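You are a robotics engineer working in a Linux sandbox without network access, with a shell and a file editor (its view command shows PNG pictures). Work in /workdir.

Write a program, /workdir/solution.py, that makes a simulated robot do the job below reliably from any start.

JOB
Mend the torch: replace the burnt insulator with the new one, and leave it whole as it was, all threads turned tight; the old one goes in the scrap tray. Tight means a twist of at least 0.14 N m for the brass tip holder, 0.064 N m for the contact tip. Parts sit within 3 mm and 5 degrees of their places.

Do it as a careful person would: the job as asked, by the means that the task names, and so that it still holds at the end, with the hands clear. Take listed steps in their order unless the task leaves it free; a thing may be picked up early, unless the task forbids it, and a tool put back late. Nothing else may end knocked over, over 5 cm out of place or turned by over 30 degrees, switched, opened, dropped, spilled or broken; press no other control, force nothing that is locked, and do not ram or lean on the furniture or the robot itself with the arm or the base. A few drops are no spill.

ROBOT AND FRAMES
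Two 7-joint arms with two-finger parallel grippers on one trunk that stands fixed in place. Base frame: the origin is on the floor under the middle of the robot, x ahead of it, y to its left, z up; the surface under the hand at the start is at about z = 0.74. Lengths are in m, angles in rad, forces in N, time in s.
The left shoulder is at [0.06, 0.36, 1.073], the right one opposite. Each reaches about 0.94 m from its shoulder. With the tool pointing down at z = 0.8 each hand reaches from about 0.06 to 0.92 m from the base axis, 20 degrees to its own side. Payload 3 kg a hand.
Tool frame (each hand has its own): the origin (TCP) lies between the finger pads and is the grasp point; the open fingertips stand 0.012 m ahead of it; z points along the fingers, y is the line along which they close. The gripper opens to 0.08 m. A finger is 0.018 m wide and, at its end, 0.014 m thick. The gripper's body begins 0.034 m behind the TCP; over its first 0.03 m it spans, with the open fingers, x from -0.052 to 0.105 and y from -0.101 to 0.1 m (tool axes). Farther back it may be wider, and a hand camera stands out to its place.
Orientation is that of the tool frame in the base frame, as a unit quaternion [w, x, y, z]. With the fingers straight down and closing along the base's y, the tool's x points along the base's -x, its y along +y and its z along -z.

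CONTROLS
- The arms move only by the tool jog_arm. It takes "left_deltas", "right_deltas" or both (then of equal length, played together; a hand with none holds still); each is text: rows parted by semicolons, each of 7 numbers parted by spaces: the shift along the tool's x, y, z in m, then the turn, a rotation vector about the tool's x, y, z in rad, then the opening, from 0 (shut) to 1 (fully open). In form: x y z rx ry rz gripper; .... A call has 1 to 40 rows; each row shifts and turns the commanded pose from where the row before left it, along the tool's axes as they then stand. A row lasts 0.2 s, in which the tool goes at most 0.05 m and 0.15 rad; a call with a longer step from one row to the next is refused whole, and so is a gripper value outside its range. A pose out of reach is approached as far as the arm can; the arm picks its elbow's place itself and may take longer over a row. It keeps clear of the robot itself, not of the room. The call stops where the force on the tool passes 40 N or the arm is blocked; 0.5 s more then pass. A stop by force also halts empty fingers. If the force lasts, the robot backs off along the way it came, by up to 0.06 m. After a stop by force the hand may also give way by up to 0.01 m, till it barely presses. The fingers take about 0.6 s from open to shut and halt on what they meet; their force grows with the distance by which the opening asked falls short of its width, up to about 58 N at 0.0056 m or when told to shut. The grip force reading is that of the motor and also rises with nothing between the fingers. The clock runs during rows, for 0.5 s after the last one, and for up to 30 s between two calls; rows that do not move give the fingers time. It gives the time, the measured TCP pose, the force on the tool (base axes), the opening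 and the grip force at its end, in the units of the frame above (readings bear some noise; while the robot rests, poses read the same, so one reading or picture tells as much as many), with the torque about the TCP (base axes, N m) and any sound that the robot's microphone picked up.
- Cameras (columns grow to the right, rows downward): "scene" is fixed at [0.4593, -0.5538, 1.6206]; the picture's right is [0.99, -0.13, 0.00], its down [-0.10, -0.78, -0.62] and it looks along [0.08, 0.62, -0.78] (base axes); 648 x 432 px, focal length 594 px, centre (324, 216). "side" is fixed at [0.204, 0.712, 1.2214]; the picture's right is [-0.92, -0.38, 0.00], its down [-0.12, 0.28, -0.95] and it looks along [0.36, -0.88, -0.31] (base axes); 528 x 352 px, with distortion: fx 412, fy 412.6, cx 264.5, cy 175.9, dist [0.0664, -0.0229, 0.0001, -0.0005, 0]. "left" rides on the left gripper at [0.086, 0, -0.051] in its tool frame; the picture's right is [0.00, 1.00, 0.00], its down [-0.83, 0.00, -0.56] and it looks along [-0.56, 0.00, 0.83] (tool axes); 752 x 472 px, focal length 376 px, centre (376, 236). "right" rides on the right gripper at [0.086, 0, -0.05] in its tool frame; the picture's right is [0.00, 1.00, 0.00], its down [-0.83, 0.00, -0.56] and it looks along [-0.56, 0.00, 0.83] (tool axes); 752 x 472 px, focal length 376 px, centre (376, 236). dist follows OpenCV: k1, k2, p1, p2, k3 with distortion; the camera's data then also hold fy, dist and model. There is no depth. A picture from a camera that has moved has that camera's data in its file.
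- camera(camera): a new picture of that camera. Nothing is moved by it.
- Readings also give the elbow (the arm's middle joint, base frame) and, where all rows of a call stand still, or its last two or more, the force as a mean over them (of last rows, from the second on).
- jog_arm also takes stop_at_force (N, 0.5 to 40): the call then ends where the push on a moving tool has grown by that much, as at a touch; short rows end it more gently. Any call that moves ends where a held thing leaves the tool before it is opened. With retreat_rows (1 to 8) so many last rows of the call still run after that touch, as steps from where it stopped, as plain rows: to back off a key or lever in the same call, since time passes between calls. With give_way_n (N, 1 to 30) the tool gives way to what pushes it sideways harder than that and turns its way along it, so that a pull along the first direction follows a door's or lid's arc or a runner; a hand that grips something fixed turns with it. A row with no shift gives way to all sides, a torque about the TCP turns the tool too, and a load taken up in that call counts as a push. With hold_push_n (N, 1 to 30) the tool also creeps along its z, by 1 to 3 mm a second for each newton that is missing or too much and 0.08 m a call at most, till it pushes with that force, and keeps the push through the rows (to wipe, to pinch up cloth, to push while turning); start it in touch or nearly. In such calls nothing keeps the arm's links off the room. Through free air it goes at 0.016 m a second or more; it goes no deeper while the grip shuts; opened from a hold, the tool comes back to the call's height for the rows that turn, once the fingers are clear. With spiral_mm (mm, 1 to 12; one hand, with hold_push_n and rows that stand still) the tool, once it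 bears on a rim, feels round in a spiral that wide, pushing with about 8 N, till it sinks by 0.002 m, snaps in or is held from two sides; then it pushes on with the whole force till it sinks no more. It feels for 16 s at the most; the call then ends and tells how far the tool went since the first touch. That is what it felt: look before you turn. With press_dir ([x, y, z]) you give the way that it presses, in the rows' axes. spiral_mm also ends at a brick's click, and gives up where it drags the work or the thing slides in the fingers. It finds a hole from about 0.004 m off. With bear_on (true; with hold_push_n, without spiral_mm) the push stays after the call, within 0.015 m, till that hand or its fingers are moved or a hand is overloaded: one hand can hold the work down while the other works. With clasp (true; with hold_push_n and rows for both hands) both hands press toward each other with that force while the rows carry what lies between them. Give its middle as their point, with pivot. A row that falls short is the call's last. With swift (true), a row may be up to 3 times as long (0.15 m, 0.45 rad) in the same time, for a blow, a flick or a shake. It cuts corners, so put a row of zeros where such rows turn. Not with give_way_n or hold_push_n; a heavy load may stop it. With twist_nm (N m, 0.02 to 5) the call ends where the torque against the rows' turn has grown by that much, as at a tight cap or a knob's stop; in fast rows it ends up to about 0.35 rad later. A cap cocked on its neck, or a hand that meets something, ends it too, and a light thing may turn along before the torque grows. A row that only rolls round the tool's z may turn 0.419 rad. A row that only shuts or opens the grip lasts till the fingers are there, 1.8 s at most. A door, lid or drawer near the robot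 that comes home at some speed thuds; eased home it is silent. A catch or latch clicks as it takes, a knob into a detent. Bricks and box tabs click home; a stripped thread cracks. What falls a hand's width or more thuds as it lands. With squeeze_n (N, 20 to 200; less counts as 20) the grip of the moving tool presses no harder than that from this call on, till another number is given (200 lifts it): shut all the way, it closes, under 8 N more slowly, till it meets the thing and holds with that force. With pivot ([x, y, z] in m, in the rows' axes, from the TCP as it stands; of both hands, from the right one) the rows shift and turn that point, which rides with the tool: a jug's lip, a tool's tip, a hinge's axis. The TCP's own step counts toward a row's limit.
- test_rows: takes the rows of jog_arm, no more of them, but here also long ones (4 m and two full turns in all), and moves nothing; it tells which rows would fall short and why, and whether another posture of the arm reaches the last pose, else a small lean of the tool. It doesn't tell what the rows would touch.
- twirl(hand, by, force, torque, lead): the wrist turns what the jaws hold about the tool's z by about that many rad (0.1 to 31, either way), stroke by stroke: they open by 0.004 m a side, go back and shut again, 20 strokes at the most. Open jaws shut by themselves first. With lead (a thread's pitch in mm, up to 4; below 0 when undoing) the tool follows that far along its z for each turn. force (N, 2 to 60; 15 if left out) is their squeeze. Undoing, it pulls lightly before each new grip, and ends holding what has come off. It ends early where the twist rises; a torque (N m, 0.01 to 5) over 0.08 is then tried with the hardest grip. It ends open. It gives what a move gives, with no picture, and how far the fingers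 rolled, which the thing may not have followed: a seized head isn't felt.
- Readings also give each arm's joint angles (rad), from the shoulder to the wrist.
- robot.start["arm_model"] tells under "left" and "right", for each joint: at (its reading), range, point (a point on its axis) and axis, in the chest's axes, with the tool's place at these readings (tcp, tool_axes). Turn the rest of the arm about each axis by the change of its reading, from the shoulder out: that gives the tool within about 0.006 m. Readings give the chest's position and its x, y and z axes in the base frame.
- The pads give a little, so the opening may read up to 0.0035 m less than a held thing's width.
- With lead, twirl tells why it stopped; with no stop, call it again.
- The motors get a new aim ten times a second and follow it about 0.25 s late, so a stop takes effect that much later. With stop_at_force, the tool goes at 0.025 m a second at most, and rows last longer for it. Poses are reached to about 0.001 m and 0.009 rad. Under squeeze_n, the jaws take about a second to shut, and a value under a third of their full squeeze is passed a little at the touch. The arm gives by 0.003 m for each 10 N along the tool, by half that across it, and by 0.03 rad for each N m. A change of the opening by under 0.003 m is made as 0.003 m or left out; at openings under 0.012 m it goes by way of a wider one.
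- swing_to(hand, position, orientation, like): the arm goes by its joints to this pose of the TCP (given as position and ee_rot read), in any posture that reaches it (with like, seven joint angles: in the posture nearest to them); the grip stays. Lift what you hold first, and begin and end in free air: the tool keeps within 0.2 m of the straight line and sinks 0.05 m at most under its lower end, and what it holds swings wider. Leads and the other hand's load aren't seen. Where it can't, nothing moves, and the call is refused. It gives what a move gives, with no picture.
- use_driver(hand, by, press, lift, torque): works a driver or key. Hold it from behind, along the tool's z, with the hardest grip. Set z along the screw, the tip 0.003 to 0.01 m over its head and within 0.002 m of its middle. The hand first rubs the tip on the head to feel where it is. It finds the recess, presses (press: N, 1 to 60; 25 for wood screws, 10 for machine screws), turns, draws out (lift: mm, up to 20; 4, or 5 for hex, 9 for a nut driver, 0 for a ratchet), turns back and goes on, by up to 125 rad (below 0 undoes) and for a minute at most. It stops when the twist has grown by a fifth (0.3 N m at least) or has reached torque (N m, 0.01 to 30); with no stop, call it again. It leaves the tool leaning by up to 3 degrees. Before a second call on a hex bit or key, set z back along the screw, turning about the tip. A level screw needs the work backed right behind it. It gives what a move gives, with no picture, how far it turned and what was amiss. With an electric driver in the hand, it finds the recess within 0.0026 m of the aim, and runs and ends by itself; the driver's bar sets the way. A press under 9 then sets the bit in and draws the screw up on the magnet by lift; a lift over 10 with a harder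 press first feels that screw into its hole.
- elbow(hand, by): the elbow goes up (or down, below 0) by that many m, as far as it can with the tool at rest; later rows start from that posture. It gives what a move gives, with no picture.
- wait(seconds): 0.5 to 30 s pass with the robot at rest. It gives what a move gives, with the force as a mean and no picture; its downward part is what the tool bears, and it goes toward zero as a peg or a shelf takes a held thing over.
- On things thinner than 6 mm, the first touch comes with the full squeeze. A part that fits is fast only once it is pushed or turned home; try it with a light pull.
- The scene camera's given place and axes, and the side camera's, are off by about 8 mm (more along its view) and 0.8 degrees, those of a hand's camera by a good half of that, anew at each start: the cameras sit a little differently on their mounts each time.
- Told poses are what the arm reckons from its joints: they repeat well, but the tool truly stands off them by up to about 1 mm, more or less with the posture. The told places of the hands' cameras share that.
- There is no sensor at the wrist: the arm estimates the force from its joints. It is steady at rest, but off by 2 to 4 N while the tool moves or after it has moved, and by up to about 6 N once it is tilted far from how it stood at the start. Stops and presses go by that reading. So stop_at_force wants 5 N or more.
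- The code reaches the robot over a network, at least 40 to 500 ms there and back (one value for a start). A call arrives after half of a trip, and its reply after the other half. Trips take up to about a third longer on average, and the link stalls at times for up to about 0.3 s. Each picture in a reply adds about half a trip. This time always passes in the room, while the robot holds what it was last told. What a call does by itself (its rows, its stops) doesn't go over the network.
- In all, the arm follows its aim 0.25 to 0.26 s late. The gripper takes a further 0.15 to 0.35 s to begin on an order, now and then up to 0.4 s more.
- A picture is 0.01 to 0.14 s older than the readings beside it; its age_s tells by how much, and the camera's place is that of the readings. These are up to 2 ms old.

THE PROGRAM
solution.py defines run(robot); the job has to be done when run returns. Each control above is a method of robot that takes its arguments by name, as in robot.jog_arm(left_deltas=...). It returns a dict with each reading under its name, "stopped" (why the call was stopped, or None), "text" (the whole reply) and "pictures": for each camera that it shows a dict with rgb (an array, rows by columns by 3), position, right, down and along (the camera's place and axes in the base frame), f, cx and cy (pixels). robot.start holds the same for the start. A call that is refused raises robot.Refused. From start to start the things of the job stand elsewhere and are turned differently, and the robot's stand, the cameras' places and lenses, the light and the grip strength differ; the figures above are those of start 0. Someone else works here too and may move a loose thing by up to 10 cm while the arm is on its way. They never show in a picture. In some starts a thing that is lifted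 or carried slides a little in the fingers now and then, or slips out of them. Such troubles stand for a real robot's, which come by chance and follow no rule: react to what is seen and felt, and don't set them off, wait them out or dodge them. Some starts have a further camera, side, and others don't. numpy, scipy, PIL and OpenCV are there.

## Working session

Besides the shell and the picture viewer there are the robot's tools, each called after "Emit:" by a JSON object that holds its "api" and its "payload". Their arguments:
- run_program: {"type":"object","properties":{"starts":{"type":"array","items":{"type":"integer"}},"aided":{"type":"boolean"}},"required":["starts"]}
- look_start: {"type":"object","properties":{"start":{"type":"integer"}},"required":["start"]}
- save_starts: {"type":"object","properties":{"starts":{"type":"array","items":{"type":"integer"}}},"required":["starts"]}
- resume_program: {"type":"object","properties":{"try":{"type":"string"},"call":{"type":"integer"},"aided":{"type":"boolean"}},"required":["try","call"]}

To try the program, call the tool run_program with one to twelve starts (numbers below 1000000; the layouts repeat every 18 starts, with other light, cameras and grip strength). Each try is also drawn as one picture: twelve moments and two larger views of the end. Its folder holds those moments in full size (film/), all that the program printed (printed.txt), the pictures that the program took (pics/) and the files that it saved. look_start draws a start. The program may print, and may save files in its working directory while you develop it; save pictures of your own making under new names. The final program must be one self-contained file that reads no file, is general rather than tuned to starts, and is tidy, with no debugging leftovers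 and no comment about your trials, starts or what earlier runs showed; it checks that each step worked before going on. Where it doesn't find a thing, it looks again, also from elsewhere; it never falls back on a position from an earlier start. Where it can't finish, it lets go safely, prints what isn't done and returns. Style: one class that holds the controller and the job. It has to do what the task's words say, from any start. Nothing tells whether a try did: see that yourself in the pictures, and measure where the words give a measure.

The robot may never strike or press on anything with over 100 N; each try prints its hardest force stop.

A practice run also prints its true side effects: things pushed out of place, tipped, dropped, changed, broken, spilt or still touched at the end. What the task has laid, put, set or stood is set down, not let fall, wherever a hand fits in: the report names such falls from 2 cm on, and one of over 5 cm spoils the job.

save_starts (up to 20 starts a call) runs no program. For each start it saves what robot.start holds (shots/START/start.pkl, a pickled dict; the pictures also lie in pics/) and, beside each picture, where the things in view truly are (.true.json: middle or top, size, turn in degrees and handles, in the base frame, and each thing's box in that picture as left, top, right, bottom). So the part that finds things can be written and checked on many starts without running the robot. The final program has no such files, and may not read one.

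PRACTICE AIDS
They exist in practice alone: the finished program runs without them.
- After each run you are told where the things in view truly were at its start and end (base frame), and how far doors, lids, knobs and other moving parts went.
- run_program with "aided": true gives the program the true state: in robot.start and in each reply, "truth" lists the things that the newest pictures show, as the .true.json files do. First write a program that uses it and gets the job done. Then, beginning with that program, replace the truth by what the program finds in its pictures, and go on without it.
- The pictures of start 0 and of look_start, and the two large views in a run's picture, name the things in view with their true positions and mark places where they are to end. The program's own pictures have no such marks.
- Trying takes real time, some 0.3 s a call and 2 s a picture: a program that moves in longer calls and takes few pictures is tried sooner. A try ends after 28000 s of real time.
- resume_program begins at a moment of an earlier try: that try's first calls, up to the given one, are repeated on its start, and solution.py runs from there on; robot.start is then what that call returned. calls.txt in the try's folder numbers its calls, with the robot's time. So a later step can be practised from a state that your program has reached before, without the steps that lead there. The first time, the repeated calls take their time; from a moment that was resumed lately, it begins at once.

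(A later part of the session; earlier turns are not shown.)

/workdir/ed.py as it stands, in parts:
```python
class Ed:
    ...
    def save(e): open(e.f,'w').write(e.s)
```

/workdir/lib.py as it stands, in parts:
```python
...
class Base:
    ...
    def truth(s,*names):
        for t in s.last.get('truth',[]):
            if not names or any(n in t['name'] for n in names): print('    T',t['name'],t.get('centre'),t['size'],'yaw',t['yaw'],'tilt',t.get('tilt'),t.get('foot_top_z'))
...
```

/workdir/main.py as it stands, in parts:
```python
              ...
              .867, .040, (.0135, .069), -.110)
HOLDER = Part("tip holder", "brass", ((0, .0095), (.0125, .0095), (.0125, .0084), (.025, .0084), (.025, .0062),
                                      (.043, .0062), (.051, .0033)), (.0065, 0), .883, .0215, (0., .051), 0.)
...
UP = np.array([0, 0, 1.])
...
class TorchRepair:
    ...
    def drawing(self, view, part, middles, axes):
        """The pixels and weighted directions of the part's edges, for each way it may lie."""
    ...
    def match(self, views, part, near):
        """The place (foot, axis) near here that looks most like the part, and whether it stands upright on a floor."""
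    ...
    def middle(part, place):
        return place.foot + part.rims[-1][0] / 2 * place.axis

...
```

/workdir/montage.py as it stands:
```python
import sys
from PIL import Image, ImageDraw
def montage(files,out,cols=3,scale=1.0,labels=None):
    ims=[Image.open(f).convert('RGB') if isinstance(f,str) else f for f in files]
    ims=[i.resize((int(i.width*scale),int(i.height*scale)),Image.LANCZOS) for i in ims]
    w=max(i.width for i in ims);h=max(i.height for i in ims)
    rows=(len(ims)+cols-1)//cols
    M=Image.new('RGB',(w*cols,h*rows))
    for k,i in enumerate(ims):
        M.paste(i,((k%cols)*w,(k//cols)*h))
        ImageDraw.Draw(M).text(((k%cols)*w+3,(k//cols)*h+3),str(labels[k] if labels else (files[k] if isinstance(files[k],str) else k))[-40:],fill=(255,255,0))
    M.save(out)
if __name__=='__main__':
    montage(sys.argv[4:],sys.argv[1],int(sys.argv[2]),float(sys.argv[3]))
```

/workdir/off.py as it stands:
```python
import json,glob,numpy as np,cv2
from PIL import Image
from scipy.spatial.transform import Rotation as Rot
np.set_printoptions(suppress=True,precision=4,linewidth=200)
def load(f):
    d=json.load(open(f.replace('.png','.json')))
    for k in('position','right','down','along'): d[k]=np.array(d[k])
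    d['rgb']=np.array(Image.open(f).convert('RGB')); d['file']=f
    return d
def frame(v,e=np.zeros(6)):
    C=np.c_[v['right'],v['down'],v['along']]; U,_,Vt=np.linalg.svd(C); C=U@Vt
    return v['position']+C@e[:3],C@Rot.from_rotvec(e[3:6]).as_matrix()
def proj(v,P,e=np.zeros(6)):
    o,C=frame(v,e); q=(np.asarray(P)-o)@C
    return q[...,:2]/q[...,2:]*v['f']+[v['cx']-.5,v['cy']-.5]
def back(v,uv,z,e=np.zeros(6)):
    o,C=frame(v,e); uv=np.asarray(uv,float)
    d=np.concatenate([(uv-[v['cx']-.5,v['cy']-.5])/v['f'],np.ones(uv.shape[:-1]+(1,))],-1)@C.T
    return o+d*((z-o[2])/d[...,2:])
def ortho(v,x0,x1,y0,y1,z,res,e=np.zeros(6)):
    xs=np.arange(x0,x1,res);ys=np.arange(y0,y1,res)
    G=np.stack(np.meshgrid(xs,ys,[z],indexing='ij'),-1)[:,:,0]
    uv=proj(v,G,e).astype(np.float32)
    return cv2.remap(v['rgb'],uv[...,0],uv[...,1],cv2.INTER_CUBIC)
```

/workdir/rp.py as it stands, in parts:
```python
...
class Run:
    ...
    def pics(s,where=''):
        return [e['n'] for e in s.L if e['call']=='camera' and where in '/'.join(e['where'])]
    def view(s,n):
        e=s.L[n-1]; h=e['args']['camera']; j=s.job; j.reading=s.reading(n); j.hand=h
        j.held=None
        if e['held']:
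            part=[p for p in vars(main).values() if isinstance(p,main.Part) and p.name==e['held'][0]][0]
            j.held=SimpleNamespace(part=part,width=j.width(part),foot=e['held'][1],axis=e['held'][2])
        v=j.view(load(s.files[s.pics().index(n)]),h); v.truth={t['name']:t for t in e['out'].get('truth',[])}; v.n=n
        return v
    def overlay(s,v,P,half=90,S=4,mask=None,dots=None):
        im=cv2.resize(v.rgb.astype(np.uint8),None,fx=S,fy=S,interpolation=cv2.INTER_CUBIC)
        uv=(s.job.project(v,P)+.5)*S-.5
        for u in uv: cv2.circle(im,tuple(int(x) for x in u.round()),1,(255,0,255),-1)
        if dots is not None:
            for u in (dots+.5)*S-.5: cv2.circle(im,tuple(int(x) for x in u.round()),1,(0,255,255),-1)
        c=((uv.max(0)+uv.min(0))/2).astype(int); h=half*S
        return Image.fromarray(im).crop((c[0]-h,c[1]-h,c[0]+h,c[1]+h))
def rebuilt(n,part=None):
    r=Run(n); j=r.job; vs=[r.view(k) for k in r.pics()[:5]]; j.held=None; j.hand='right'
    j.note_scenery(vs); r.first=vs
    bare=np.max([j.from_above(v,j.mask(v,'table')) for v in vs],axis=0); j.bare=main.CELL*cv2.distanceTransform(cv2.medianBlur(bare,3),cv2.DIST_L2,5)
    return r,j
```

```bash
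cd /workdir; python3 - <<'E'
import pickle,numpy as np
for s in range(18):
    d=pickle.load(open(f'shots/{s}/start.pkl','rb'))
    print(s,{c:({k:(np.round(v,1) if k!='dist' else v) for k,v in p.items() if k in('f','fy','cx','cy','dist')},p['rgb'].shape[:2]) for c,p in d['pictures'].items() if c in('left','right')})
E
python3 lg.py 20.11 1 30 nozzle | cut -c1-200; python3 lg.py 20.11 86 122 diffuser | cut -c1-200
```

```text
0 {'right': ({'f': np.float64(375.8), 'cx': np.float64(376.0), 'cy': np.float64(236.0)}, (472, 752)), 'left': ({'f': np.float64(375.8), 'cx': np.float64(376.0), 'cy': np.float64(236.0)}, (472, 752))}
1 {'right': ({'f': np.float64(375.8), 'cx': np.float64(376.0), 'cy': np.float64(236.0)}, (472, 752)), 'left': ({'f': np.float64(375.8), 'cx': np.float64(376.0), 'cy': np.float64(236.0)}, (472, 752))}
2 {'right': ({'f': np.float64(375.8), 'cx': np.float64(376.0), 'cy': np.float64(236.0)}, (472, 752)), 'left': ({'f': np.float64(375.8), 'cx': np.float64(376.0), 'cy': np.float64(236.0)}, (472, 752))}
3 {'right': ({'f': np.float64(375.8), 'cx': np.float64(376.0), 'cy': np.float64(236.0)}, (472, 752)), 'left': ({'f': np.float64(375.8), 'cx': np.float64(376.0), 'cy': np.float64(236.0)}, (472, 752))}
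4 {'right': ({'f': np.float64(375.8), 'cx': np.float64(376.0), 'cy': np.float64(236.0)}, (472, 752)), 'left': ({'f': np.float64(375.8), 'cx': np.float64(376.0), 'cy': np.float64(236.0)}, (472, 752))}
5 {'right': ({'f': np.float64(375.8), 'cx': np.float64(376.0), 'cy': np.float64(236.0)}, (472, 752)), 'left': ({'f': np.float64(375.8), 'cx': np.float64(376.0), 'cy': np.float64(236.0)}, (472, 752))}
6 {'right': ({'f': np.float64(375.8), 'cx': np.float64(376.0), 'cy': np.float64(236.0)}, (472, 752)), 'left': ({'f': np.float64(375.8), 'cx': np.float64(376.0), 'cy': np.float64(236.0)}, (472, 752))}
7 {'right': ({'f': np.float64(375.8), 'cx': np.float64(376.0), 'cy': np.float64(236.0)}, (472, 752)), 'left': ({'f': np.float64(375.8), 'cx': np.float64(376.0), 'cy': np.float64(236.0)}, (472, 752))}
8 {'right': ({'f': np.float64(375.8), 'cx': np.float64(376.0), 'cy': np.float64(236.0)}, (472, 752)), 'left': ({'f': np.float64(375.8), 'cx': np.float64(376.0), 'cy': np.float64(236.0)}, (472, 752))}
9 {'right': ({'f': np.float64(375.8), 'cx': np.float64(376.0), 'cy': np.float64(236.0)}, (472, 752)), 'left': ({'f': np.float64(375.8), 'cx': np.float64(376.0), 'cy': np.float64(236.0)}, (472, 752))}
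10 {'right': ({'f': np.float64(375.8), 'cx': np.float64(376.0), 'cy': np.float64(236.0)}, (472, 752)), 'left': ({'f': np.float64(375.8), 'cx': np.float64(376.0), 'cy': np.float64(236.0)}, (472, 752))}
11 {'right': ({'f': np.float64(375.8), 'cx': np.float64(376.0), 'cy': np.float64(236.0)}, (472, 752)), 'left': ({'f': np.float64(375.8), 'cx': np.float64(376.0), 'cy': np.float64(236.0)}, (472, 752))}
12 {'right': ({'f': np.float64(375.8), 'cx': np.float64(376.0), 'cy': np.float64(236.0)}, (472, 752)), 'left': ({'f': np.float64(375.8), 'cx': np.float64(376.0), 'cy': np.float64(236.0)}, (472, 752))}
13 {'right': ({'f': np.float64(375.8), 'cx': np.float64(376.0), 'cy': np.float64(236.0)}, (472, 752)), 'left': ({'f': np.float64(375.8), 'cx': np.float64(376.0), 'cy': np.float64(236.0)}, (472, 752))}
14 {'right': ({'f': np.float64(375.8), 'cx': np.float64(376.0), 'cy': np.float64(236.0)}, (472, 752)), 'left': ({'f': np.float64(375.8), 'cx': np.float64(376.0), 'cy': np.float64(236.0)}, (472, 752))}
15 {'right': ({'f': np.float64(375.8), 'cx': np.float64(376.0), 'cy': np.float64(236.0)}, (472, 752)), 'left': ({'f': np.float64(375.8), 'cx': np.float64(376.0), 'cy': np.float64(236.0)}, (472, 752))}
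16 {'right': ({'f': np.float64(375.8), 'cx': np.float64(376.0), 'cy': np.float64(236.0)}, (472, 752)), 'left': ({'f': np.float64(375.8), 'cx': np.float64(376.0), 'cy': np.float64(236.0)}, (472, 752))}
17 {'right': ({'f': np.float64(375.8), 'cx': np.float64(376.0), 'cy': np.float64(236.0)}, (472, 752)), 'left': ({'f': np.float64(375.8), 'cx': np.float64(376.0), 'cy': np.float64(236.0)}, (472, 752))}
1 jog_ survey/overviews/use/travel/go            t3 l p[ 421.4  399.9 1150. ] y-0.00 F[-2.6 -0.1  0.3] g79.9/0 |steel [ 740 -200  861] y-90 t0 |gas n [ 740 -200  902] y-90 t0 
2 swin survey/overviews/use/travel               t5 l p[ 420.   400.4 1149.7] y-0.00 F[-1.4  0.3 -0.8] g79.9/0 |steel [ 740 -200  861] y-90 t0 |gas n [ 740 -200  902] y-90 t0 
3 jog_ survey/overviews/travel/go                t7 r p[ 449.6    0.4 1150.3] y0.00 F[2.5 0.1 1.8] g79.9/0 |steel [ 740 -200  861] y-90 t0 |gas n [ 740 -200  902] y-90 t0 
4 swin survey/overviews/travel                   t8 r p[ 449.9    0.2 1150.3] y0.00 F[2.1 0.7 1.1] g79.9/0 |steel [ 740 -200  861] y-90 t0 |gas n [ 740 -200  902] y-90 t0 
5 came _run_code/survey/overviews                |steel [ 740 -200  861] y-90 t0 |gas n [ 740 -200  902] y-90 t0 
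6 jog_ survey/overviews/travel/go                t11 r p[ 680.    39.8 1099.2] y-0.60 F[1.1 0.1 0.1] g79.9/0 |steel [ 740 -200  861] y-90 t0 |gas n [ 740 -200  902] y-90 t0 
7 came _run_code/survey/overviews                |steel [ 740 -200  861] y-90 t0 |gas n [ 740 -200  902] y-90 t0 
8 jog_ survey/overviews/travel/go                t16 r p[ 699.6 -248.9 1100.1] y1.60 F[1.2 1.1 0.4] g79.9/0 |steel [ 740 -200  861] y-90 t0 |gas n [ 740 -200  902] y-90 t0 
9 came _run_code/survey/overviews                |steel [ 740 -200  861] y-90 t0 |gas n [ 740 -200  902] y-90 t0 
10 jog_ survey/overviews/travel/go               t18 r p[ 620.1 -200.2 1099.5] y2.61 F[ 1.9 -1.4  0.9] g79.9/0 |steel [ 740 -200  861] y-90 t0 |gas n [ 740 -200  902] y-90 t0 
11 came _run_code/survey/overviews               |steel [ 740 -200  861] y-90 t0 |gas n [ 740 -200  902] y-90 t0 
12 jog_ survey/overviews/travel/go               t23 r p[ 499.7 -399.8 1149. ] y-0.00 F[ 1.9  1.8 -0.7] g79.9/0 |steel [ 740 -200  861] y-90 t0 |gas n [ 740 -200  902] y-90 t0 
13 came _run_code/survey/overviews               |steel [ 740 -200  861] y-90 t0 |gas n [ 740 -200  902] y-90 t0 
14 jog_ survey/look/travel/go                    t28 r p[ 750.  -191.   983.9] y-0.66 F[ 0.6 -0.9  0.8] g79.9/0 |steel [ 740 -200  861] y-90 t0 |gas n [ 740 -200  902] y-90 t0 
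15 came _run_module_as_main/_run_code/survey     |steel [ 740 -200  861] y-90 t0 |gas n [ 740 -200  902] y-90 t0 
16 jog_ survey/look/travel/go                    t32 r p[ 750.  -190.4  984.5] y0.64 F[ 1.7  0.4 -0.9] g79.9/0 |steel [ 740 -200  861] y-90 t0 |gas n [ 740 -200  902] y-90 t0 
17 came _run_module_as_main/_run_code/survey     |steel [ 740 -200  861] y-90 t0 |gas n [ 740 -200  902] y-90 t0 
18 jog_ survey/look/travel/go                    t34 r p[ 750.3 -190.7  984.3] y1.85 F[ 1.  -2.  -1.2] g79.9/0 |steel [ 740 -200  861] y-90 t0 |gas n [ 740 -200  902] y-90 t0 
19 came _run_module_as_main/_run_code/survey     |steel [ 740 -200  861] y-90 t0 |gas n [ 740 -200  902] y-90 t0 
20 jog_ survey/look/travel/go                    t38 r p[ 750.3 -190.6  984.4] y3.04 F[ 1.2  1.8 -1.3] g79.9/0 |steel [ 740 -200  861] y-90 t0 |gas n [ 740 -200  902] y-90 t0 
21 came _run_module_as_main/_run_code/survey     |steel [ 740 -200  861] y-90 t0 |gas n [ 740 -200  902] y-90 t0 
22 jog_ survey/look/travel/go                    t40 r p[ 738.4 -429.1  969.5] y3.00 F[ 2.  -0.5 -0.2] g79.9/0 |steel [ 740 -200  861] y-90 t0 |gas n [ 740 -200  902] y-90 t0 
23 jog_ survey/look/travel/go                    t42 r p[ 738.8 -428.4  949.2] y3.00 F[ 1.2 -0.3 -0.2] g79.9/0 |steel [ 740 -200  861] y-90 t0 |gas n [ 740 -200  902] y-90 t0 
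24 came _run_module_as_main/_run_code/survey     |steel [ 740 -200  861] y-90 t0 |gas n [ 740 -200  902] y-90 t0 
25 jog_ survey/look/travel/go                    t45 r p[ 738.2 -429.   948.7] y1.50 F[ 2.8  0.8 -1.4] g79.9/0 |steel [ 740 -200  861] y-90 t0 |gas n [ 740 -200  902] y-90 t0 
26 came _run_module_as_main/_run_code/survey     |steel [ 740 -200  861] y-90 t0 |gas n [ 740 -200  902] y-90 t0 
27 jog_ survey/look/travel/go                    t48 r p[ 738.6 -428.3  948.8] y-0.10 F[2.5 1.9 0.5] g79.9/0 |steel [ 740 -200  861] y-90 t0 |gas n [ 740 -200  902] y-90 t0 
28 came _run_module_as_main/_run_code/survey     |steel [ 740 -200  861] y-90 t0 |gas n [ 740 -200  902] y-90 t0 
29 jog_ take_off/hover/go                        t57 r p[ 738.4 -429.3  964.8] y-0.10 F[ 1.2  0.3 -0.1] g79.9/0 |steel [ 740 -200  861] y-90 t0 |gas n [ 740 -200  902] y-90 t0 
30 jog_ take_off/hover/travel/go                 t60 r p[ 739.2 -198.4  965.4] y1.34 F[ 2.7  0.6 -1.1] g79.9/0 |steel [ 740 -200  861] y-90 t0 |gas n [ 740 -200  902] y-90 t0 
86 jog_ park/set_down/go                         t171 r p[ 740.1 -419.7  827.2] y0.70 F[0.7 0.8 0.1] g28.6/0 
87 jog_ take_off/hover/go                        t173 r p[ 740.4 -419.4  965.6] y0.70 F[ 1.  -0.7 -2.6] g28.6/0 
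88 jog_ take_off/hover/travel/go                 t176 r p[ 739.6 -199.1  965.5] y1.34 F[ 1.5 -0.1 -1.2] g28.6/0 
89 jog_ take_off/hover/go                        t177 r p[ 739.5 -198.2  912.7] y1.34 F[ 0.5 -0.2  0.4] g28.6/0 
90 jog_ take_off/hover/go                        t178 r p[ 739.5 -198.2  913. ] y1.34 F[ 0.5 -0.2  0.4] g28.6/0 
91 jog_ take_off/hover/set_gap                   t180 r p[ 739.6 -198.2  913. ] y1.34 F[ 0.5 -0.3  0.3] g32.4/0 
92 jog_ take_off/take/lower/go                   t182 r p[ 740.  -198.4  880. ] y1.34 F[ 2.7 -1.4  0.7] g32.4/0 
93 jog_ take_off/take/shut                       t184 r p[ 740.  -198.3  879.6] y1.34 F[ 2.6 -1.1  0.7] g25.9/59 
94 jog_ take_off/take/set_gap                    t185 r p[ 740.  -198.3  879.7] y1.34 F[ 2.6 -1.2  0.5] g32.9/0 
95 jog_ take_off/take/go                         t187 r p[ 739.6 -198.9  913. ] y1.34 F[1.8 0.  0.9] g32.9/0 
96 jog_ _run_code/back_off/set_gap               t188 r p[ 739.8 -199.   913.3] y1.34 F[1.6 0.2 1. ] g40.8/0 
97 jog_ _run_code/back_off/go                    t191 r p[ 739.7 -199.2  995.3] y1.33 F[ 1.4  1.1 -1.5] g40.8/0 
98 jog_ recover/feel/hover/go                    t193 r p[ 739.8 -199.   954.6] y1.34 F[-0.7  0.4  0.2] g40.8/0 
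99 jog_ recover/feel/hover/go                    t194 r p[ 740.  -197.8  955.2] y1.34 F[-1.9 -0.3  0.2] g40.8/0 
100 swin recover/feel/hover                      t195 r p[ 739.9 -199.2  954.9] y1.33 F[-1.6 -0.8  0.1] g40.8/0 
101 jog_ recover/feel/hover/set_gap              t196 r p[ 739.9 -198.3  954.9] y1.34 F[-0.8 -0.9  0.3] g17.0/0 
102 jog_ recover/feel/lower/go                   t204 r p[ 740.1 -198.1  897. ] y1.34 F[0.1 1.3 0. ] g17.0/0 STOP
103 jog_ recover/feel/lower/go                   t205 r p[ 740.1 -198.1  897. ] y1.34 F[-0.3  1.1  0. ] g17.0/0 STOP
104 jog_ recover/feel/go                         t207 r p[ 739.8 -198.3  954.7] y1.34 F[ 1.1  1.1 -2. ] g17.0/0 
105 jog_ recover/take_off/hover/go               t209 r p[ 739.4 -198.1  914. ] y1.34 F[ 1.2  1.1 -0.3] g17.0/0 
106 jog_ recover/take_off/hover/go               t210 r p[ 739.3 -198.2  913.9] y1.34 F[ 1.2  1.1 -0.4] g17.0/0 
107 swin recover/take_off/hover                  t211 r p[ 739.3 -198.2  913.9] y1.34 F[ 1.1  1.2 -0.5] g17.0/0 
108 jog_ recover/take_off/hover/set_gap          t212 r p[ 740.2 -198.7  913.8] y1.34 F[ 1.5  0.7 -0.3] g32.9/0 
109 jog_ recover/take_off/take/lower/go          t214 r p[ 740.  -198.6  882.1] y1.34 F[ 1.   0.4 -0.4] g32.9/0 
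110 jog_ recover/take_off/take/shut              t216 r p[ 740.1 -198.9  882.4] y1.34 F[ 1.2  0.3 -0.1] g20.0/59 
111 jog_ recover/take_off/go                     t218 r p[ 739.7 -198.5  906.5] y1.34 F[-0.6 -0.4 -1.2] g19.7/59 
112 jog_ recover/take_off/go                     t220 r p[ 739.6 -198.7  924.4] y1.34 F[ 0.  -0.9 -0.1] g19.7/59 
113 jog_ park/set_down/carry/travel/go           t221 r p[ 739.4 -198.7  931.9] y1.34 F[ 1.4 -0.7 -1.1] g19.7/59 
114 jog_ park/set_down/carry/travel/go           t223 r p[ 663.4 -271.3  932.5] y1.34 F[ 0.2 -0.3 -1.6] g19.7/59 
115 jog_ park/set_down/carry/travel/go           t225 r p[ 663.9 -272.   792.5] y1.34 F[-0.2  1.5  0. ] g19.7/59 
116 jog_ park/set_down/carry/travel/go           t226 r p[ 740.9 -363.2  792.2] y0.80 F[ 1.7  1.4 -0.4] g19.7/59 
117 jog_ park/set_down/slip_on/lower/go          t230 r p[ 741.6 -364.2  769.6] y0.80 F[0.7 1.4 0.5] g19.7/59 STOP
118 jog_ park/set_down/slip_on/lower/go          t232 r p[ 741.5 -363.8  769.6] y0.80 F[0.5 1.4 0.8] g19.7/59 STOP
119 jog_ park/set_down/slip_on                   t238 r p[ 738.9 -364.7  769.8] y0.80 F[1.8 0.9 0.1] g19.7/59 STOP
120 jog_ park/set_down/slip_on/lower/go          t239 r p[ 738.9 -364.7  769.8] y0.80 F[ 1.3  0.8 -0.7] g19.7/59 STOP
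121 jog_ park/set_down/let_go/go                 t240 r p[ 739.  -364.7  769.8] y0.80 F[ 0.9  0.6 -0.6] g19.7/59 
122 jog_ park/set_down/let_go/set_gap            t241 r p[ 738.9 -364.7  769.7] y0.80 F[ 0.9  0.6 -0.8] g29.7/0 
```

```bash
cd /workdir; python3 lg.py 20.11 126 190 | grep -v came | cut -c1-200 | grep -v overviews; python3 lg.py 20.11 330 360 | grep -v came| cut -c1-200 
```

```text
126 swin take_off/hover/travel                   t248 r p[ 740.1 -198.3  965.6] y1.33 F[ 1.7  1.5 -1.6] g29.7/0 
127 jog_ take_off/hover/go                       t250 r p[ 740.  -198.8  913.5] y1.33 F[1.8 0.1 0.5] g29.7/0 
128 jog_ take_off/hover/go                       t251 r p[ 740.  -198.8  913.2] y1.33 F[2.  0.2 0.5] g29.7/0 
129 jog_ take_off/hover/set_gap                  t252 r p[ 740.  -198.8  913.2] y1.33 F[2.  0.2 0.4] g39.7/0 
130 jog_ take_off/take/lower/go                  t255 r p[ 740.1 -198.8  869.1] y1.33 F[ 2.3 -0.3  0.2] g39.7/0 
131 jog_ take_off/take/shut                      t256 r p[ 740.1 -198.7  869.1] y1.33 F[ 2.3 -0.2  0.3] g26.5/59 
132 jog_ _run_code/take_off/go                   t259 r p[ 740.  -198.4  895.2] y1.33 F[ 1.2  0.4 -0.3] g26.2/59 |steel [ 740 -199  885] y-95 t1 d[ 0.7 -0.2  2.6] 
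133 jog_ _run_code/take_off/go                   t261 r p[ 739.8 -198.9  922.5] y1.33 F[ 0.6 -1.  -1.7] g26.2/59 |steel [ 740 -200  913] y-95 t1 d[ 1.1 -0.5  1.9] 
134 jog_ park/set_down/carry/travel/go           t262 r p[ 739.7 -198.7  929.3] y1.33 F[0.8 0.3 0. ] g26.2/59 |steel [ 740 -200  920] y-95 t1 d[ 1.3 -0.6  1.7] 
135 jog_ park/set_down/carry/travel/go           t264 r p[ 663.4 -272.3  929.9] y1.33 F[ 1.8  0.8 -1.3] g26.2/59 |steel [ 664 -273  920] y-95 t1 d[ 0.7 -0.8  2.3] 
136 jog_ park/set_down/carry/travel/go           t269 r p[ 664.1 -272.1  789.8] y1.33 F[ 1.4 -1.8  0.4] g0.0/42 |steel [ 664 -274  745] y-95 t0 d[ 2.  -0.4 37.2] STOP
137 wait park/set_down/carry/travel/go           t272 r p[ 664.1 -272.1  789.8] y1.33 F[ 1.3 -1.9  0.5] g0.0/42 |steel [ 664 -274  745] y-95 t0 d[ 2.  -0.4 37.2] 
138 jog_ _run_code/back_off/set_gap              t273 r p[ 664.1 -272.1  789.8] y1.33 F[ 1.4 -1.8  0.5] g8.1/0 
139 jog_ _run_code/back_off/go                   t274 r p[ 663.7 -272.2  820. ] y1.33 F[ 1.5  0.2 -1.9] g8.1/0 
140 jog_ recover/feel/hover/go                   t276 r p[ 663.8 -272.   965.8] y1.33 F[ 1.2 -0.9 -0.1] g8.1/0 
141 jog_ recover/feel/hover/travel/go            t278 r p[ 739.2 -199.   965.4] y1.34 F[ 1.9 -0.1  0.1] g8.1/0 
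142 swin recover/feel/hover/travel               t279 r p[ 739.4 -198.1  966.2] y1.34 F[ 2.4 -1.2  0.3] g8.1/0 
143 jog_ recover/feel/hover/go                   t280 r p[ 739.5 -197.8  938.7] y1.34 F[1.5 0.5 0.3] g8.1/0 
144 jog_ recover/feel/hover/go                   t281 r p[ 739.5 -198.1  938.9] y1.34 F[1.5 0.6 0.3] g8.1/0 
145 jog_ recover/feel/hover/set_gap              t282 r p[ 739.5 -198.   938.9] y1.34 F[1.5 0.5 0.3] g24.0/0 
146 jog_ recover/feel/lower/go                   t290 r p[ 740.1 -198.2  876.3] y1.34 F[1.5 0.9 1.8] g24.0/0 
147 jog_ recover/feel/go                         t292 r p[ 739.7 -198.4  939.7] y1.34 F[ 0.4  1.2 -0.7] g24.0/0 
159 jog_ recover/pick_up/locate/travel/go        t318 r p[ 660.  -267.1  837.1] y-1.50 F[0.6 1.1 0.7] g79.9/0 
161 jog_ recover/pick_up/locate/look/travel/go   t319 r p[ 659.7 -266.4  877.1] y-1.50 F[ 1.2 -0.2  1.8] g79.9/0 
162 jog_ recover/pick_up/locate/look/travel/go   t323 r p[ 656.2 -271.3  877.5] y0.30 F[ 1.3 -0.8 -0.1] g79.9/0 
163 jog_ recover/pick_up/locate/look/travel/go   t324 r p[ 656.8 -271.1  837.4] y0.30 F[ 0.4  0.9 -0.9] g79.9/0 
165 jog_ recover/pick_up/travel/go               t330 r p[ 663.  -273.1  784.1] y0.90 F[ 1.8  1.2 -0.8] g79.9/0 
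166 jog_ recover/pick_up/set_gap                 t331 r p[ 662.9 -273.4  783.9] y0.90 F[ 2.1  0.6 -0.9] g40.0/0 
167 jog_ recover/pick_up/take/lower/go           t333 r p[ 663.1 -273.4  753.1] y0.90 F[0.6 0.8 0.4] g40.0/0 
168 jog_ recover/pick_up/take/shut               t335 r p[ 663.1 -273.3  753.1] y0.90 F[0.5 0.7 0.3] g25.9/59 
169 jog_ recover/pick_up/go                      t337 r p[ 663.1 -273.5  775.3] y0.90 F[ 0.6 -0.1 -1.8] g25.9/59 |steel [ 664 -273  768] y-95 t0 d[-1.5 -0.4 -4.5] 
170 jog_ pick_up/set_aside/set_down/carry/travel/go t340 r p[504.5 -47.4 782.5] y1.39 F[ 1.9 -1.3 -0.2] g25.9/60 |steel [505 -47 775] y-66 t0 d[-1.  -0.4 -4.3] 
171 jog_ recover/pick_up/set_aside/set_down/lower/go t343 r p[504.7 -47.4 755.7] y1.39 F[0.6 1.1 1.6] g25.9/59 |steel [505 -47 748] y-66 t0 d[-1.  -0.2 -4.1] 
172 jog_ recover/pick_up/set_aside/set_down/let_go/go t344 r p[504.7 -47.4 755.9] y1.39 F[0.5 1.1 1.7] g25.9/58 |steel [505 -47 748] y-66 t0 d[-1.  -0.2 -3.9] 
173 jog_ recover/pick_up/set_aside/set_down/let_go/set_gap t345 r p[504.7 -47.4 755.9] y1.40 F[-0.1  1.1  1.8] g37.0/0 
174 jog_ recover/pick_up/set_aside/set_down/go   t347 r p[504.5 -47.8 776.8] y1.40 F[ 1.8 -0.7  0.4] g37.0/0 
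175 jog_ recover/pick_up/locate/travel/go        t351 r p[503.1 -45.1 828. ] y-0.90 F[2.  0.5 0.3] g37.0/0 
176 jog_ recover/pick_up/locate/set_gap          t352 r p[502.3 -45.1 828. ] y-0.90 F[1.9 0.6 0.3] g79.9/0 
178 jog_ recover/pick_up/locate/look/travel/go   t356 r p[502.4 -51.  827.5] y0.90 F[2.7 0.3 1.1] g79.9/0 
180 jog_ recover/pick_up/travel/go               t362 r p[504.5 -47.9 783.8] y1.41 F[ 1.8  0.7 -0.4] g79.9/0 
181 jog_ recover/pick_up/set_gap                 t363 r p[504.3 -47.9 784. ] y1.40 F[ 2.   0.2 -0.1] g40.0/0 
182 jog_ recover/pick_up/take/lower/go           t366 r p[504.8 -47.6 753.6] y1.40 F[1.6 2.  0.7] g40.0/0 
183 jog_ recover/pick_up/take/shut               t367 r p[504.7 -47.6 753.5] y1.40 F[1.6 2.1 0.6] g25.9/59 
184 jog_ recover/pick_up/go                      t369 r p[503.9 -48.6 775.6] y1.40 F[ 2.4 -0.5 -0.3] g25.9/59 |steel [505 -48 767] y-66 t0 d[-1.6 -1.  -3.2] 
185 jog_ pick_up/set_aside/set_down/carry/travel/go t370 r p[504.6 -46.9 781.9] y1.40 F[ 1.2 -1.2 -0.7] g25.9/59 |steel [505 -46 774] y-66 t0 d[-1.8 -0.3 -3.9] 
186 jog_ recover/pick_up/set_aside/set_down/lower/go t374 r p[504.3 -47.5 755.8] y1.40 F[0.5 1.6 0.1] g25.9/59 |steel [505 -47 748] y-66 t0 d[-1.4 -0.6 -4. ] 
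187 jog_ recover/pick_up/set_aside/set_down/let_go/go t374 r p[504.3 -47.4 756. ] y1.40 F[0.6 1.7 0.1] g25.9/58 |steel [505 -47 748] y-66 t0 d[-1.3 -0.6 -3.8] 
188 jog_ recover/pick_up/set_aside/set_down/let_go/set_gap t376 r p[504.4 -47.4 756. ] y1.40 F[0.6 1.6 0.2] g37.0/0 
189 jog_ recover/pick_up/set_aside/set_down/go   t377 r p[504.1 -47.4 776.7] y1.40 F[ 0.5  0.5 -2.2] g37.0/0 
190 jog_ recover/pick_up/locate/travel/go        t382 r p[502.  -45.3 827.9] y-0.90 F[-0.8  0.4 -1.5] g37.0/0 
330 jog_ pick_up/travel/go                       t681 r p[777.   12.4 845.1] y1.72 F[0.  1.3 2.2] g79.9/0 
331 swin _run_code/pick_up/travel                t685 r p[806.3  53.  795.8] y-2.88 F[ 0.3 -1.3  0.2] g79.9/0 
332 jog_ pick_up/travel/go                       t686 r p[806.7  52.9 786.5] y-2.88 F[ 0.5  0.  -0.9] g79.9/0 
333 jog_ _run_code/pick_up/set_gap               t688 r p[806.8  52.9 786.4] y-2.88 F[ 0.5  0.  -0.7] g38.9/0 
334 jog_ pick_up/take/lower/go                   t690 r p[806.8  53.2 755.4] y-2.88 F[-0.4  0.5 -2.2] g38.9/0 
335 jog_ pick_up/take/shut                       t692 r p[806.8  53.1 755.5] y-2.88 F[-0.3  0.4 -1.9] g25.4/59 
336 jog_ _run_code/pick_up/go                    t694 r p[806.7  52.6 777.2] y-2.88 F[ 1.4  0.9 -0.5] g25.4/59 |new i [811  55 772] y-80 t0 d[ 2.9 -1.2 -2.9] 
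337 jog_ pick_up/set_aside/set_down/carry/travel/go t695 r p[807.1  53.  816.4] y-2.88 F[-0.2  0.1 -0.5] g25.4/59 |new i [811  55 811] y-80 t0 d[ 2.4 -0.9 -3. ] 
338 jog_ pick_up/set_aside/set_down/carry/travel/go t699 r p[505.8 -44.  817.3] y1.10 F[ 0.6 -0.5 -0.5] g25.4/59 |new i [504 -46 810] y148 t1 d[-0.1  0.7 -2.3] 
339 jog_ pick_up/set_aside/set_down/carry/travel/go t700 r p[505.6 -44.1 783.9] y1.10 F[ 1.1 -1.4 -1.2] g25.4/59 |new i [504 -46 777] y148 t1 d[-0.   0.5 -2.8] 
340 jog_ pick_up/set_aside/set_down/lower/go     t704 r p[505.5 -43.8 757. ] y1.10 F[ 2.6 -1.9  1.9] g25.4/59 |new i [504 -45 750] y148 t1 d[-0.6  0.8 -3.1] 
341 jog_ pick_up/set_aside/set_down/let_go/go    t705 r p[505.5 -43.8 757. ] y1.10 F[ 2.8 -1.8  2.1] g25.4/59 |new i [504 -45 750] y148 t1 d[-0.6  0.8 -3.1] 
342 jog_ pick_up/set_aside/set_down/let_go/set_gap t706 r p[505.5 -43.9 756. ] y1.10 F[ 2.4 -1.4  0. ] g35.4/0 
343 jog_ pick_up/set_aside/set_down/go           t708 r p[505.6 -44.  784.8] y1.10 F[ 2.2 -1.6 -0.8] g35.4/0 
344 jog_ pick_up/locate/travel/go                t712 r p[501.5 -44.4 831. ] y-0.91 F[-0.6  0.8 -1.4] g35.4/0 
345 jog_ pick_up/locate/set_gap                  t713 r p[501.5 -44.3 831.4] y-0.90 F[-0.6  0.1 -0.6] g79.9/0 
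347 jog_ pick_up/locate/look/travel/go           t717 r p[500.9 -49.9 831.9] y0.90 F[ 1.4 -1.3 -0.4] g79.9/0 
349 jog_ pick_up/travel/go                       t724 r p[504.3 -46.8 787.7] y1.40 F[-0.5 -0.4  0.4] g79.9/0 
350 jog_ _run_code/pick_up/set_gap               t726 r p[504.4 -46.9 787.5] y1.40 F[-0.6 -0.4  0.4] g38.6/0 
351 jog_ pick_up/take/lower/go                   t729 r p[504.3 -46.9 755. ] y1.40 F[-0.9 -0.7  0.1] g38.6/0 
352 jog_ pick_up/take/shut                       t730 r p[504.3 -46.9 755.1] y1.40 F[-0.9 -0.7  0.1] g25.4/59 
353 jog_ _run_code/pick_up/go                    t732 r p[503.9 -47.  776.6] y1.40 F[-1.4  2.2 -1.6] g25.7/60 |new i [504 -45 772] y148 t0 d[-2.2  0.2 -2.9] 
354 jog_ pick_up/set_aside/set_down/carry/travel/go t733 r p[504.1 -47.5 782.7] y1.40 F[-0.4  1.1 -1.9] g25.7/60 |new i [504 -46 778] y148 t0 d[-1.7  0.3 -2.8] 
355 jog_ pick_up/set_aside/set_down/lower/go     t737 r p[504.7 -47.8 756.1] y1.40 F[0.8 1.7 0.6] g25.7/59 |new i [504 -46 751] y148 t0 d[-1.9  1.  -2.4] 
356 jog_ pick_up/set_aside/set_down/let_go/go    t738 r p[504.6 -47.7 756.2] y1.40 F[0.8 1.7 0.6] g25.7/59 |new i [504 -46 751] y148 t0 d[-1.8  0.9 -2.3] 
357 jog_ pick_up/set_aside/set_down/let_go/set_gap t739 r p[504.6 -47.7 756.2] y1.40 F[0.9 1.7 0.7] g35.6/0 
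358 jog_ pick_up/set_aside/set_down/go           t741 r p[503.6 -47.7 785.3] y1.40 F[-0.7  0.1 -0.7] g35.6/0 
359 jog_ pick_up/locate/travel/go                t745 r p[502.3 -44.9 831. ] y-0.90 F[ 0.  -0.6 -1.1] g35.6/0 
360 jog_ pick_up/locate/set_gap                  t747 r p[502.3 -44.8 830.9] y-0.90 F[-0.1 -0.7 -1.1] g79.9/0 
```

```bash
cd /workdir; python3 lg.py 20.11 30 131 "steel" | grep -o "^[0-9]* \|steel.*t[0-9]*" | paste - - | awk '{k=$3$4$5$6$7; if(k!=p) print; p=k}' | cut -c1-80; cat > t13.py <<'E'
from rp import *
r,j=rebuilt('20.11')
print(r.L[0]['out']['truth'][:20] and [(t['name'],t.get('centre')) for t in r.L[0]['out']['truth']])
ims=[]
for part,ns,name in ((main.RING,(177,179),'steel nozzle ring'),(main.NEW,(361,363),'new insulator')):
    ns=[n for n in r.pics() if ns[0]-1<=n<=ns[1]+1]
    vs=[r.view(n) for n in ns]
    t=[t for k,t in vs[0].truth.items() if name in k][0]; c=np.array(t['centre']); print(ns,c)
    j.places={}
    m=j.match(vs,part,c); print(j.middle(part,m),m.axis,m.likeness)
    for v in vs:
        for mid in (j.middle(part,m),np.r_[c[:2],.74+part.rims[-1][0]/2]):
            px,st=j.drawing(v,part,mid[None],main.UP[None]); px=px[0][np.abs(st[0]).sum(1)>0]
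            ims.append(r.overlay(v,mid[None],half=50,S=4,dots=px))
W=Image.new('RGB',(1600,800))
for i,im in enumerate(ims): W.paste(im,(i%4*400,i//4*400))
W.save('tmp/a.png')
E
python3 t13.py
```

```text
30 	steel [ 740 -200  861] y-90 t0
93 	steel [ 740 -200  862] y-95 t0
94 	steel [ 740 -200  861] y-95 t0
102 	steel [ 740 -200  862] y-95 t0
104 	steel [ 740 -200  861] y-95 t0
110 	steel [ 739 -200  861] y-95 t0
131 	steel [ 740 -200  862] y-95 t0
[('new insulator', [0.811, 0.055, 0.75]), ('steel nozzle ring', [0.74, -0.2, 0.861]), ('contact tip', [0.74, -0.2, 0.917]), ('gas nozzle', [0.74, -0.2, 0.902]), ('burnt insulator', [0.74, -0.2, 0.855]), ('torch scrap', None)]
[177, 179] [ 0.505 -0.047  0.745]
[ 0.5028 -0.0502  0.7455] [0. 0. 1.] 0.4758144408165337
[361, 363] [ 0.504 -0.046  0.75 ]
[ 0.5044 -0.048   0.7474] [-0.0158  0.0051  0.9999] 0.5742485516251015
```

View /workdir/tmp/a.png

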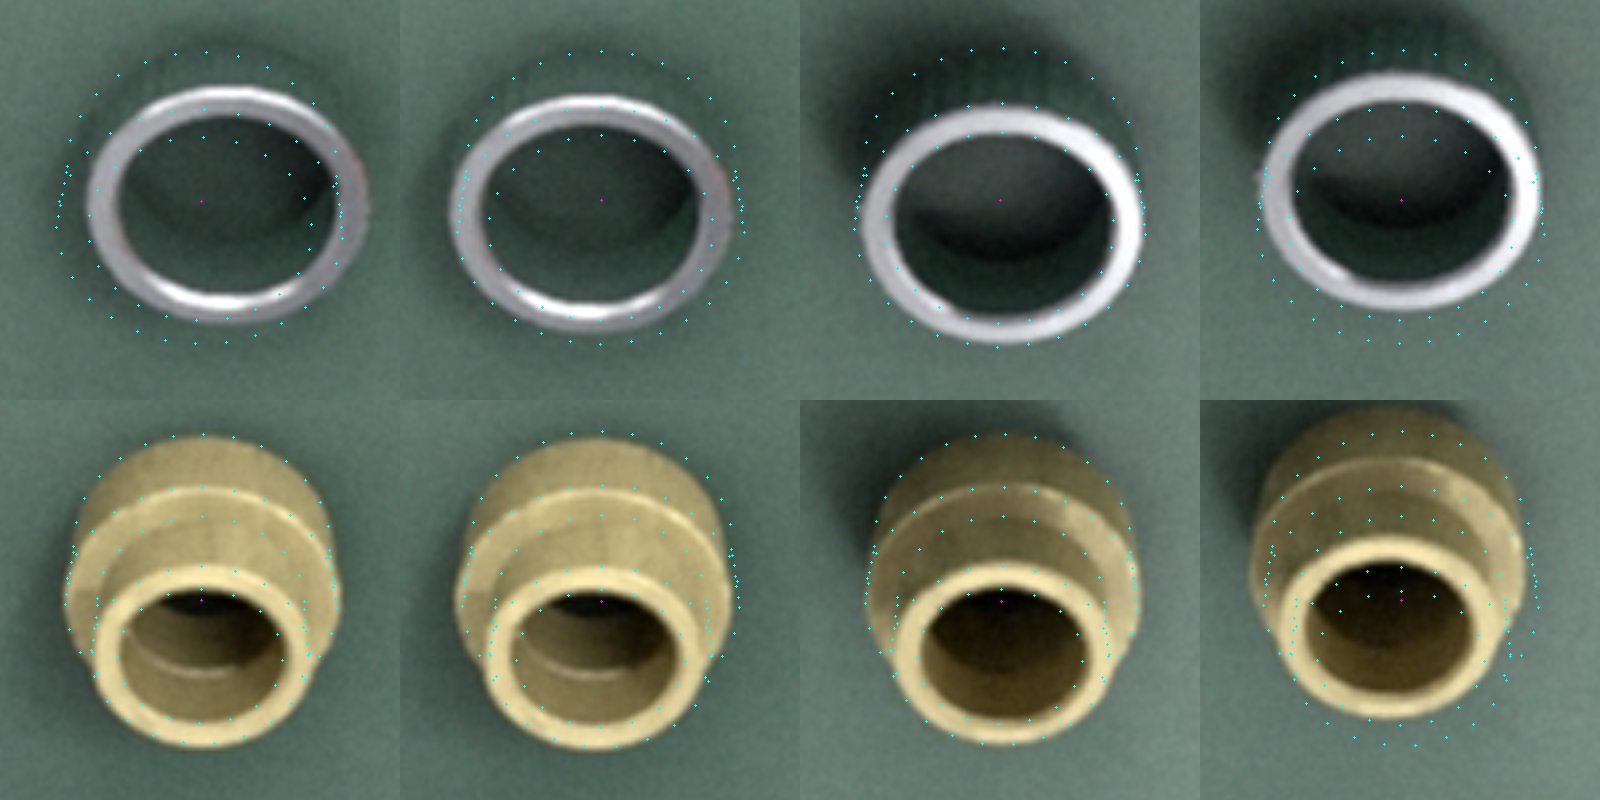

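```bash
cd /workdir; for d in runs/019_* runs/020_*; do echo -n "$d: "; grep " feel " $d/notes.txt | sed 's/cpu.*//; s/\[[0-9]*\] feel//; s/()//' | awk '{printf "%s|", $0}' | sed 's/ \+/ /g; s/new insulator/new/g; s/nozzle ring/ring/g; s/gas nozzle/noz/g; s/tip holder/hold/g; s/burnt insulator/burnt/g'; echo; done; grep -v "stopped in row" runs/020_start9/notes.txt | sed 's/np.float64//g; s/namespace//; s/array//g' | cut -c1-200 | tail -22
```

```text
runs/019_start10: 
runs/019_start17:  new 0.6 | ring 0.6 | diffuser 0.5 | hold 0.4 | noz 0.5 |
runs/019_start4:  new 0.4 | ring 0.3 | diffuser 0.3 | hold 0.2 | noz 1.5 | noz (26,) 0.7 |
runs/019_start9:  new 0.7 | ring 0.6 | diffuser 0.8 | hold 0.6 | noz 0.7 |
runs/020_start0:  hold -3.7 | new 0.6 | ring -2.4 | ring 0.5 | diffuser 0.5 | hold -3.8 | hold 0.5 | noz 0.6 |
runs/020_start10:  noz -3.2 | noz -2.4 | hold -4.2 | diffuser -2.4 | burnt -2.9 |
runs/020_start11:  diffuser 2.0 | ring -2.7 | burnt -2.4 |
runs/020_start12:  noz -2.8 | hold -4.3 | diffuser -2.6 | burnt -2.7 | new -3.8 | new 0.5 | ring -2.6 | ring 0.5 | diffuser 2.0 | diffuser (26,) 1.2 | hold 0.5 | noz 0.3 |
runs/020_start2:  noz 10.1 | ring -2.3 | new 0.4 | ring 0.4 | diffuser 0.3 | hold 0.3 | noz 0.4 |
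runs/020_start3:  noz -3.1 | noz -2.2 | diffuser -2.7 | new 0.0 | ring 0.1 | diffuser 0.2 | hold -3.8 | hold 0.1 | noz -2.5 | noz -3.1 | noz -2.7 | noz -2.9 |
runs/020_start7:  burnt -2.6 | new -3.6 | new 0.6 | ring 0.5 | diffuser 0.5 | hold 0.7 | noz -2.9 | noz -2.5 | noz 0.8 |
runs/020_start9:  hold -4.0 | diffuser -2.2 | burnt -2.5 |
[91] feel tip holder () -4.0 cpu 0.0
[106] match tip holder near [ 0.592  -0.214   0.7648] -> [ 0.5929 -0.2139  0.7655] [0. 0. 1.] up True like 0.47 cpu 3.4
[106] plan_grasp (hand='right', pose=([ 0.5929, -0.2139,  0.7615,  1.    ,  0.    ]), gap=(0.031), width=(0.019), plain=(1.0), merit=(0.005137206895014428)) cpu 2.6
[116] slip_on 0.9 cpu 0.0
DROP 132 diffuser [ 0.7073 -0.3022  0.7923]
  [133 t=268] set_down/carry/travel/go [] the held thing left the tool
[144] feel diffuser () -2.2 cpu 0.0
[160] match diffuser near [ 0.764  -0.286   0.7565] -> [ 0.7623 -0.2868  0.7496] [-0.9999  0.015   0.0031] up False like 0.68 cpu 2.2
[160] plan_grasp (hand='right', pose=([ 0.7578, -0.2867,  0.756 , -0.015 , -0.45  ]), gap=(0.033), width=(0.0208), plain=(0.0), merit=(-0.002688831379738717)) cpu 1.8
[180] match diffuser near [ 0.504  -0.0483  0.751 ] -> [ 0.5049 -0.0459  0.749 ] [0. 0. 1.] up True like 0.62 cpu 3.0
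[180] plan_grasp (hand='right', pose=([ 0.5049, -0.0459,  0.755 ,  1.4   ,  0.    ]), gap=(0.033), width=(0.0208), plain=(1.0), merit=(0.005249922798796841)) cpu 1.4
[189] slip_on 0.8 cpu 0.0
[207] slip_on 0.9 cpu 0.0
DROP 223 burnt insulator [0.6509 0.0287 0.8178]
  [224 t=448] scrap/carry/travel/go [] the held thing left the tool
[235] feel burnt insulator () -2.5 cpu 0.0
[252] match burnt insulator near [0.68  0.06  0.757] -> [0.6793 0.0557 0.7516] [ 0.5203  0.7934 -0.3161] up False like 0.49 cpu 2.6
[270] match burnt insulator near [0.6793 0.0557 0.7516] -> [0.6796 0.0559 0.7514] [ 0.5236  0.7934 -0.3105] up False like 0.43 cpu 2.5
[288] match burnt insulator near [0.6796 0.0559 0.7514] -> [0.679  0.0558 0.7516] [ 0.5168  0.7951 -0.3174] up False like 0.41 cpu 2.5
[306] match burnt insulator near [0.679  0.0558 0.7516] -> [0.6794 0.0559 0.7513] [ 0.5222  0.7964 -0.3052] up False like 0.45 cpu 2.8
calls 311 time 638.0 cpu 59
calls axis [ 0.6901 -0.1488] torch [ 0.6907 -0.1486 -0.0019] rack [ 0.6903 -0.3689  1.572 ] mount {'left': ([0., 0., 0., 0., 0., 0.]), 'right': ([-0.0016,  0.0024,  0.0036,  0.0036, -0.0055,  0.0014])
```

```bash
cd /workdir; cat > t13.py <<'E'
from rp import *
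r,j=rebuilt('20.9')
ns=r.pics('locate')[-2:]
print(ns,j.scenery['label'],j.tray)
W=Image.new('RGB',(1504,944))
for i,n in enumerate(ns+r.pics()[:2]):
    v=r.view(n); W.paste(Image.fromarray(v.rgb.astype(np.uint8)),(i%2*752,i//2*472))
print([t for t in r.L[ns[0]]['out']['truth']])
W.save('tmp/a.png')
E
python3 t13.py
```

```text
[304, 306] [(0.7255480885505676, 0.0011147893965244293, np.float64(1.570187927643868), 0.036161262542009354, 0.031021999195218086, 0.004, 0.755)] [0.6782 0.1334 1.8162]
[{'name': 'new insulator', 'centre': [0.798, -0.033, 0.75], 'size': [0.027, 0.027, 0.02], 'yaw': 134.0, 'tilt': 0, 'foot_top_z': [0.74, 0.76]}, {'name': 'steel nozzle ring', 'centre': [0.69, -0.26, 0.757], 'size': [0.028, 0.028, 0.011], 'yaw': -120.0, 'tilt': 0, 'foot_top_z': [0.752, 0.763]}, {'name': 'gas nozzle', 'centre': [0.69, -0.48, 0.786], 'size': [0.027, 0.027, 0.069], 'yaw': -137.0, 'tilt': 0, 'foot_top_z': [0.752, 0.821]}, {'name': 'burnt insulator', 'centre': [0.68, 0.055, 0.753], 'size': [0.027, 0.027, 0.02], 'yaw': 7.0, 'tilt': 109, 'foot_top_z': [0.733, 0.773]}, {'name': 'torch scrap', 'top': [0.678, 0.132, 0.744], 'size': [0.114, 0.084], 'yaw': -76.0}, {'name': 'scrap tray', 'centre': [0.678, 0.132, 0.755], 'size': [0.12, 0.09, 0.03], 'yaw': -76.0, 'tilt': 0, 'foot_top_z': [0.74, 0.77]}, {'name': 'leaflet', 'centre': [1.038, -0.146, 0.873], 'size': [0.42, 0.193, 0.265], 'yaw': -85.0, 'tilt': 0, 'foot_top_z': [0.74, 1.005]}]
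```

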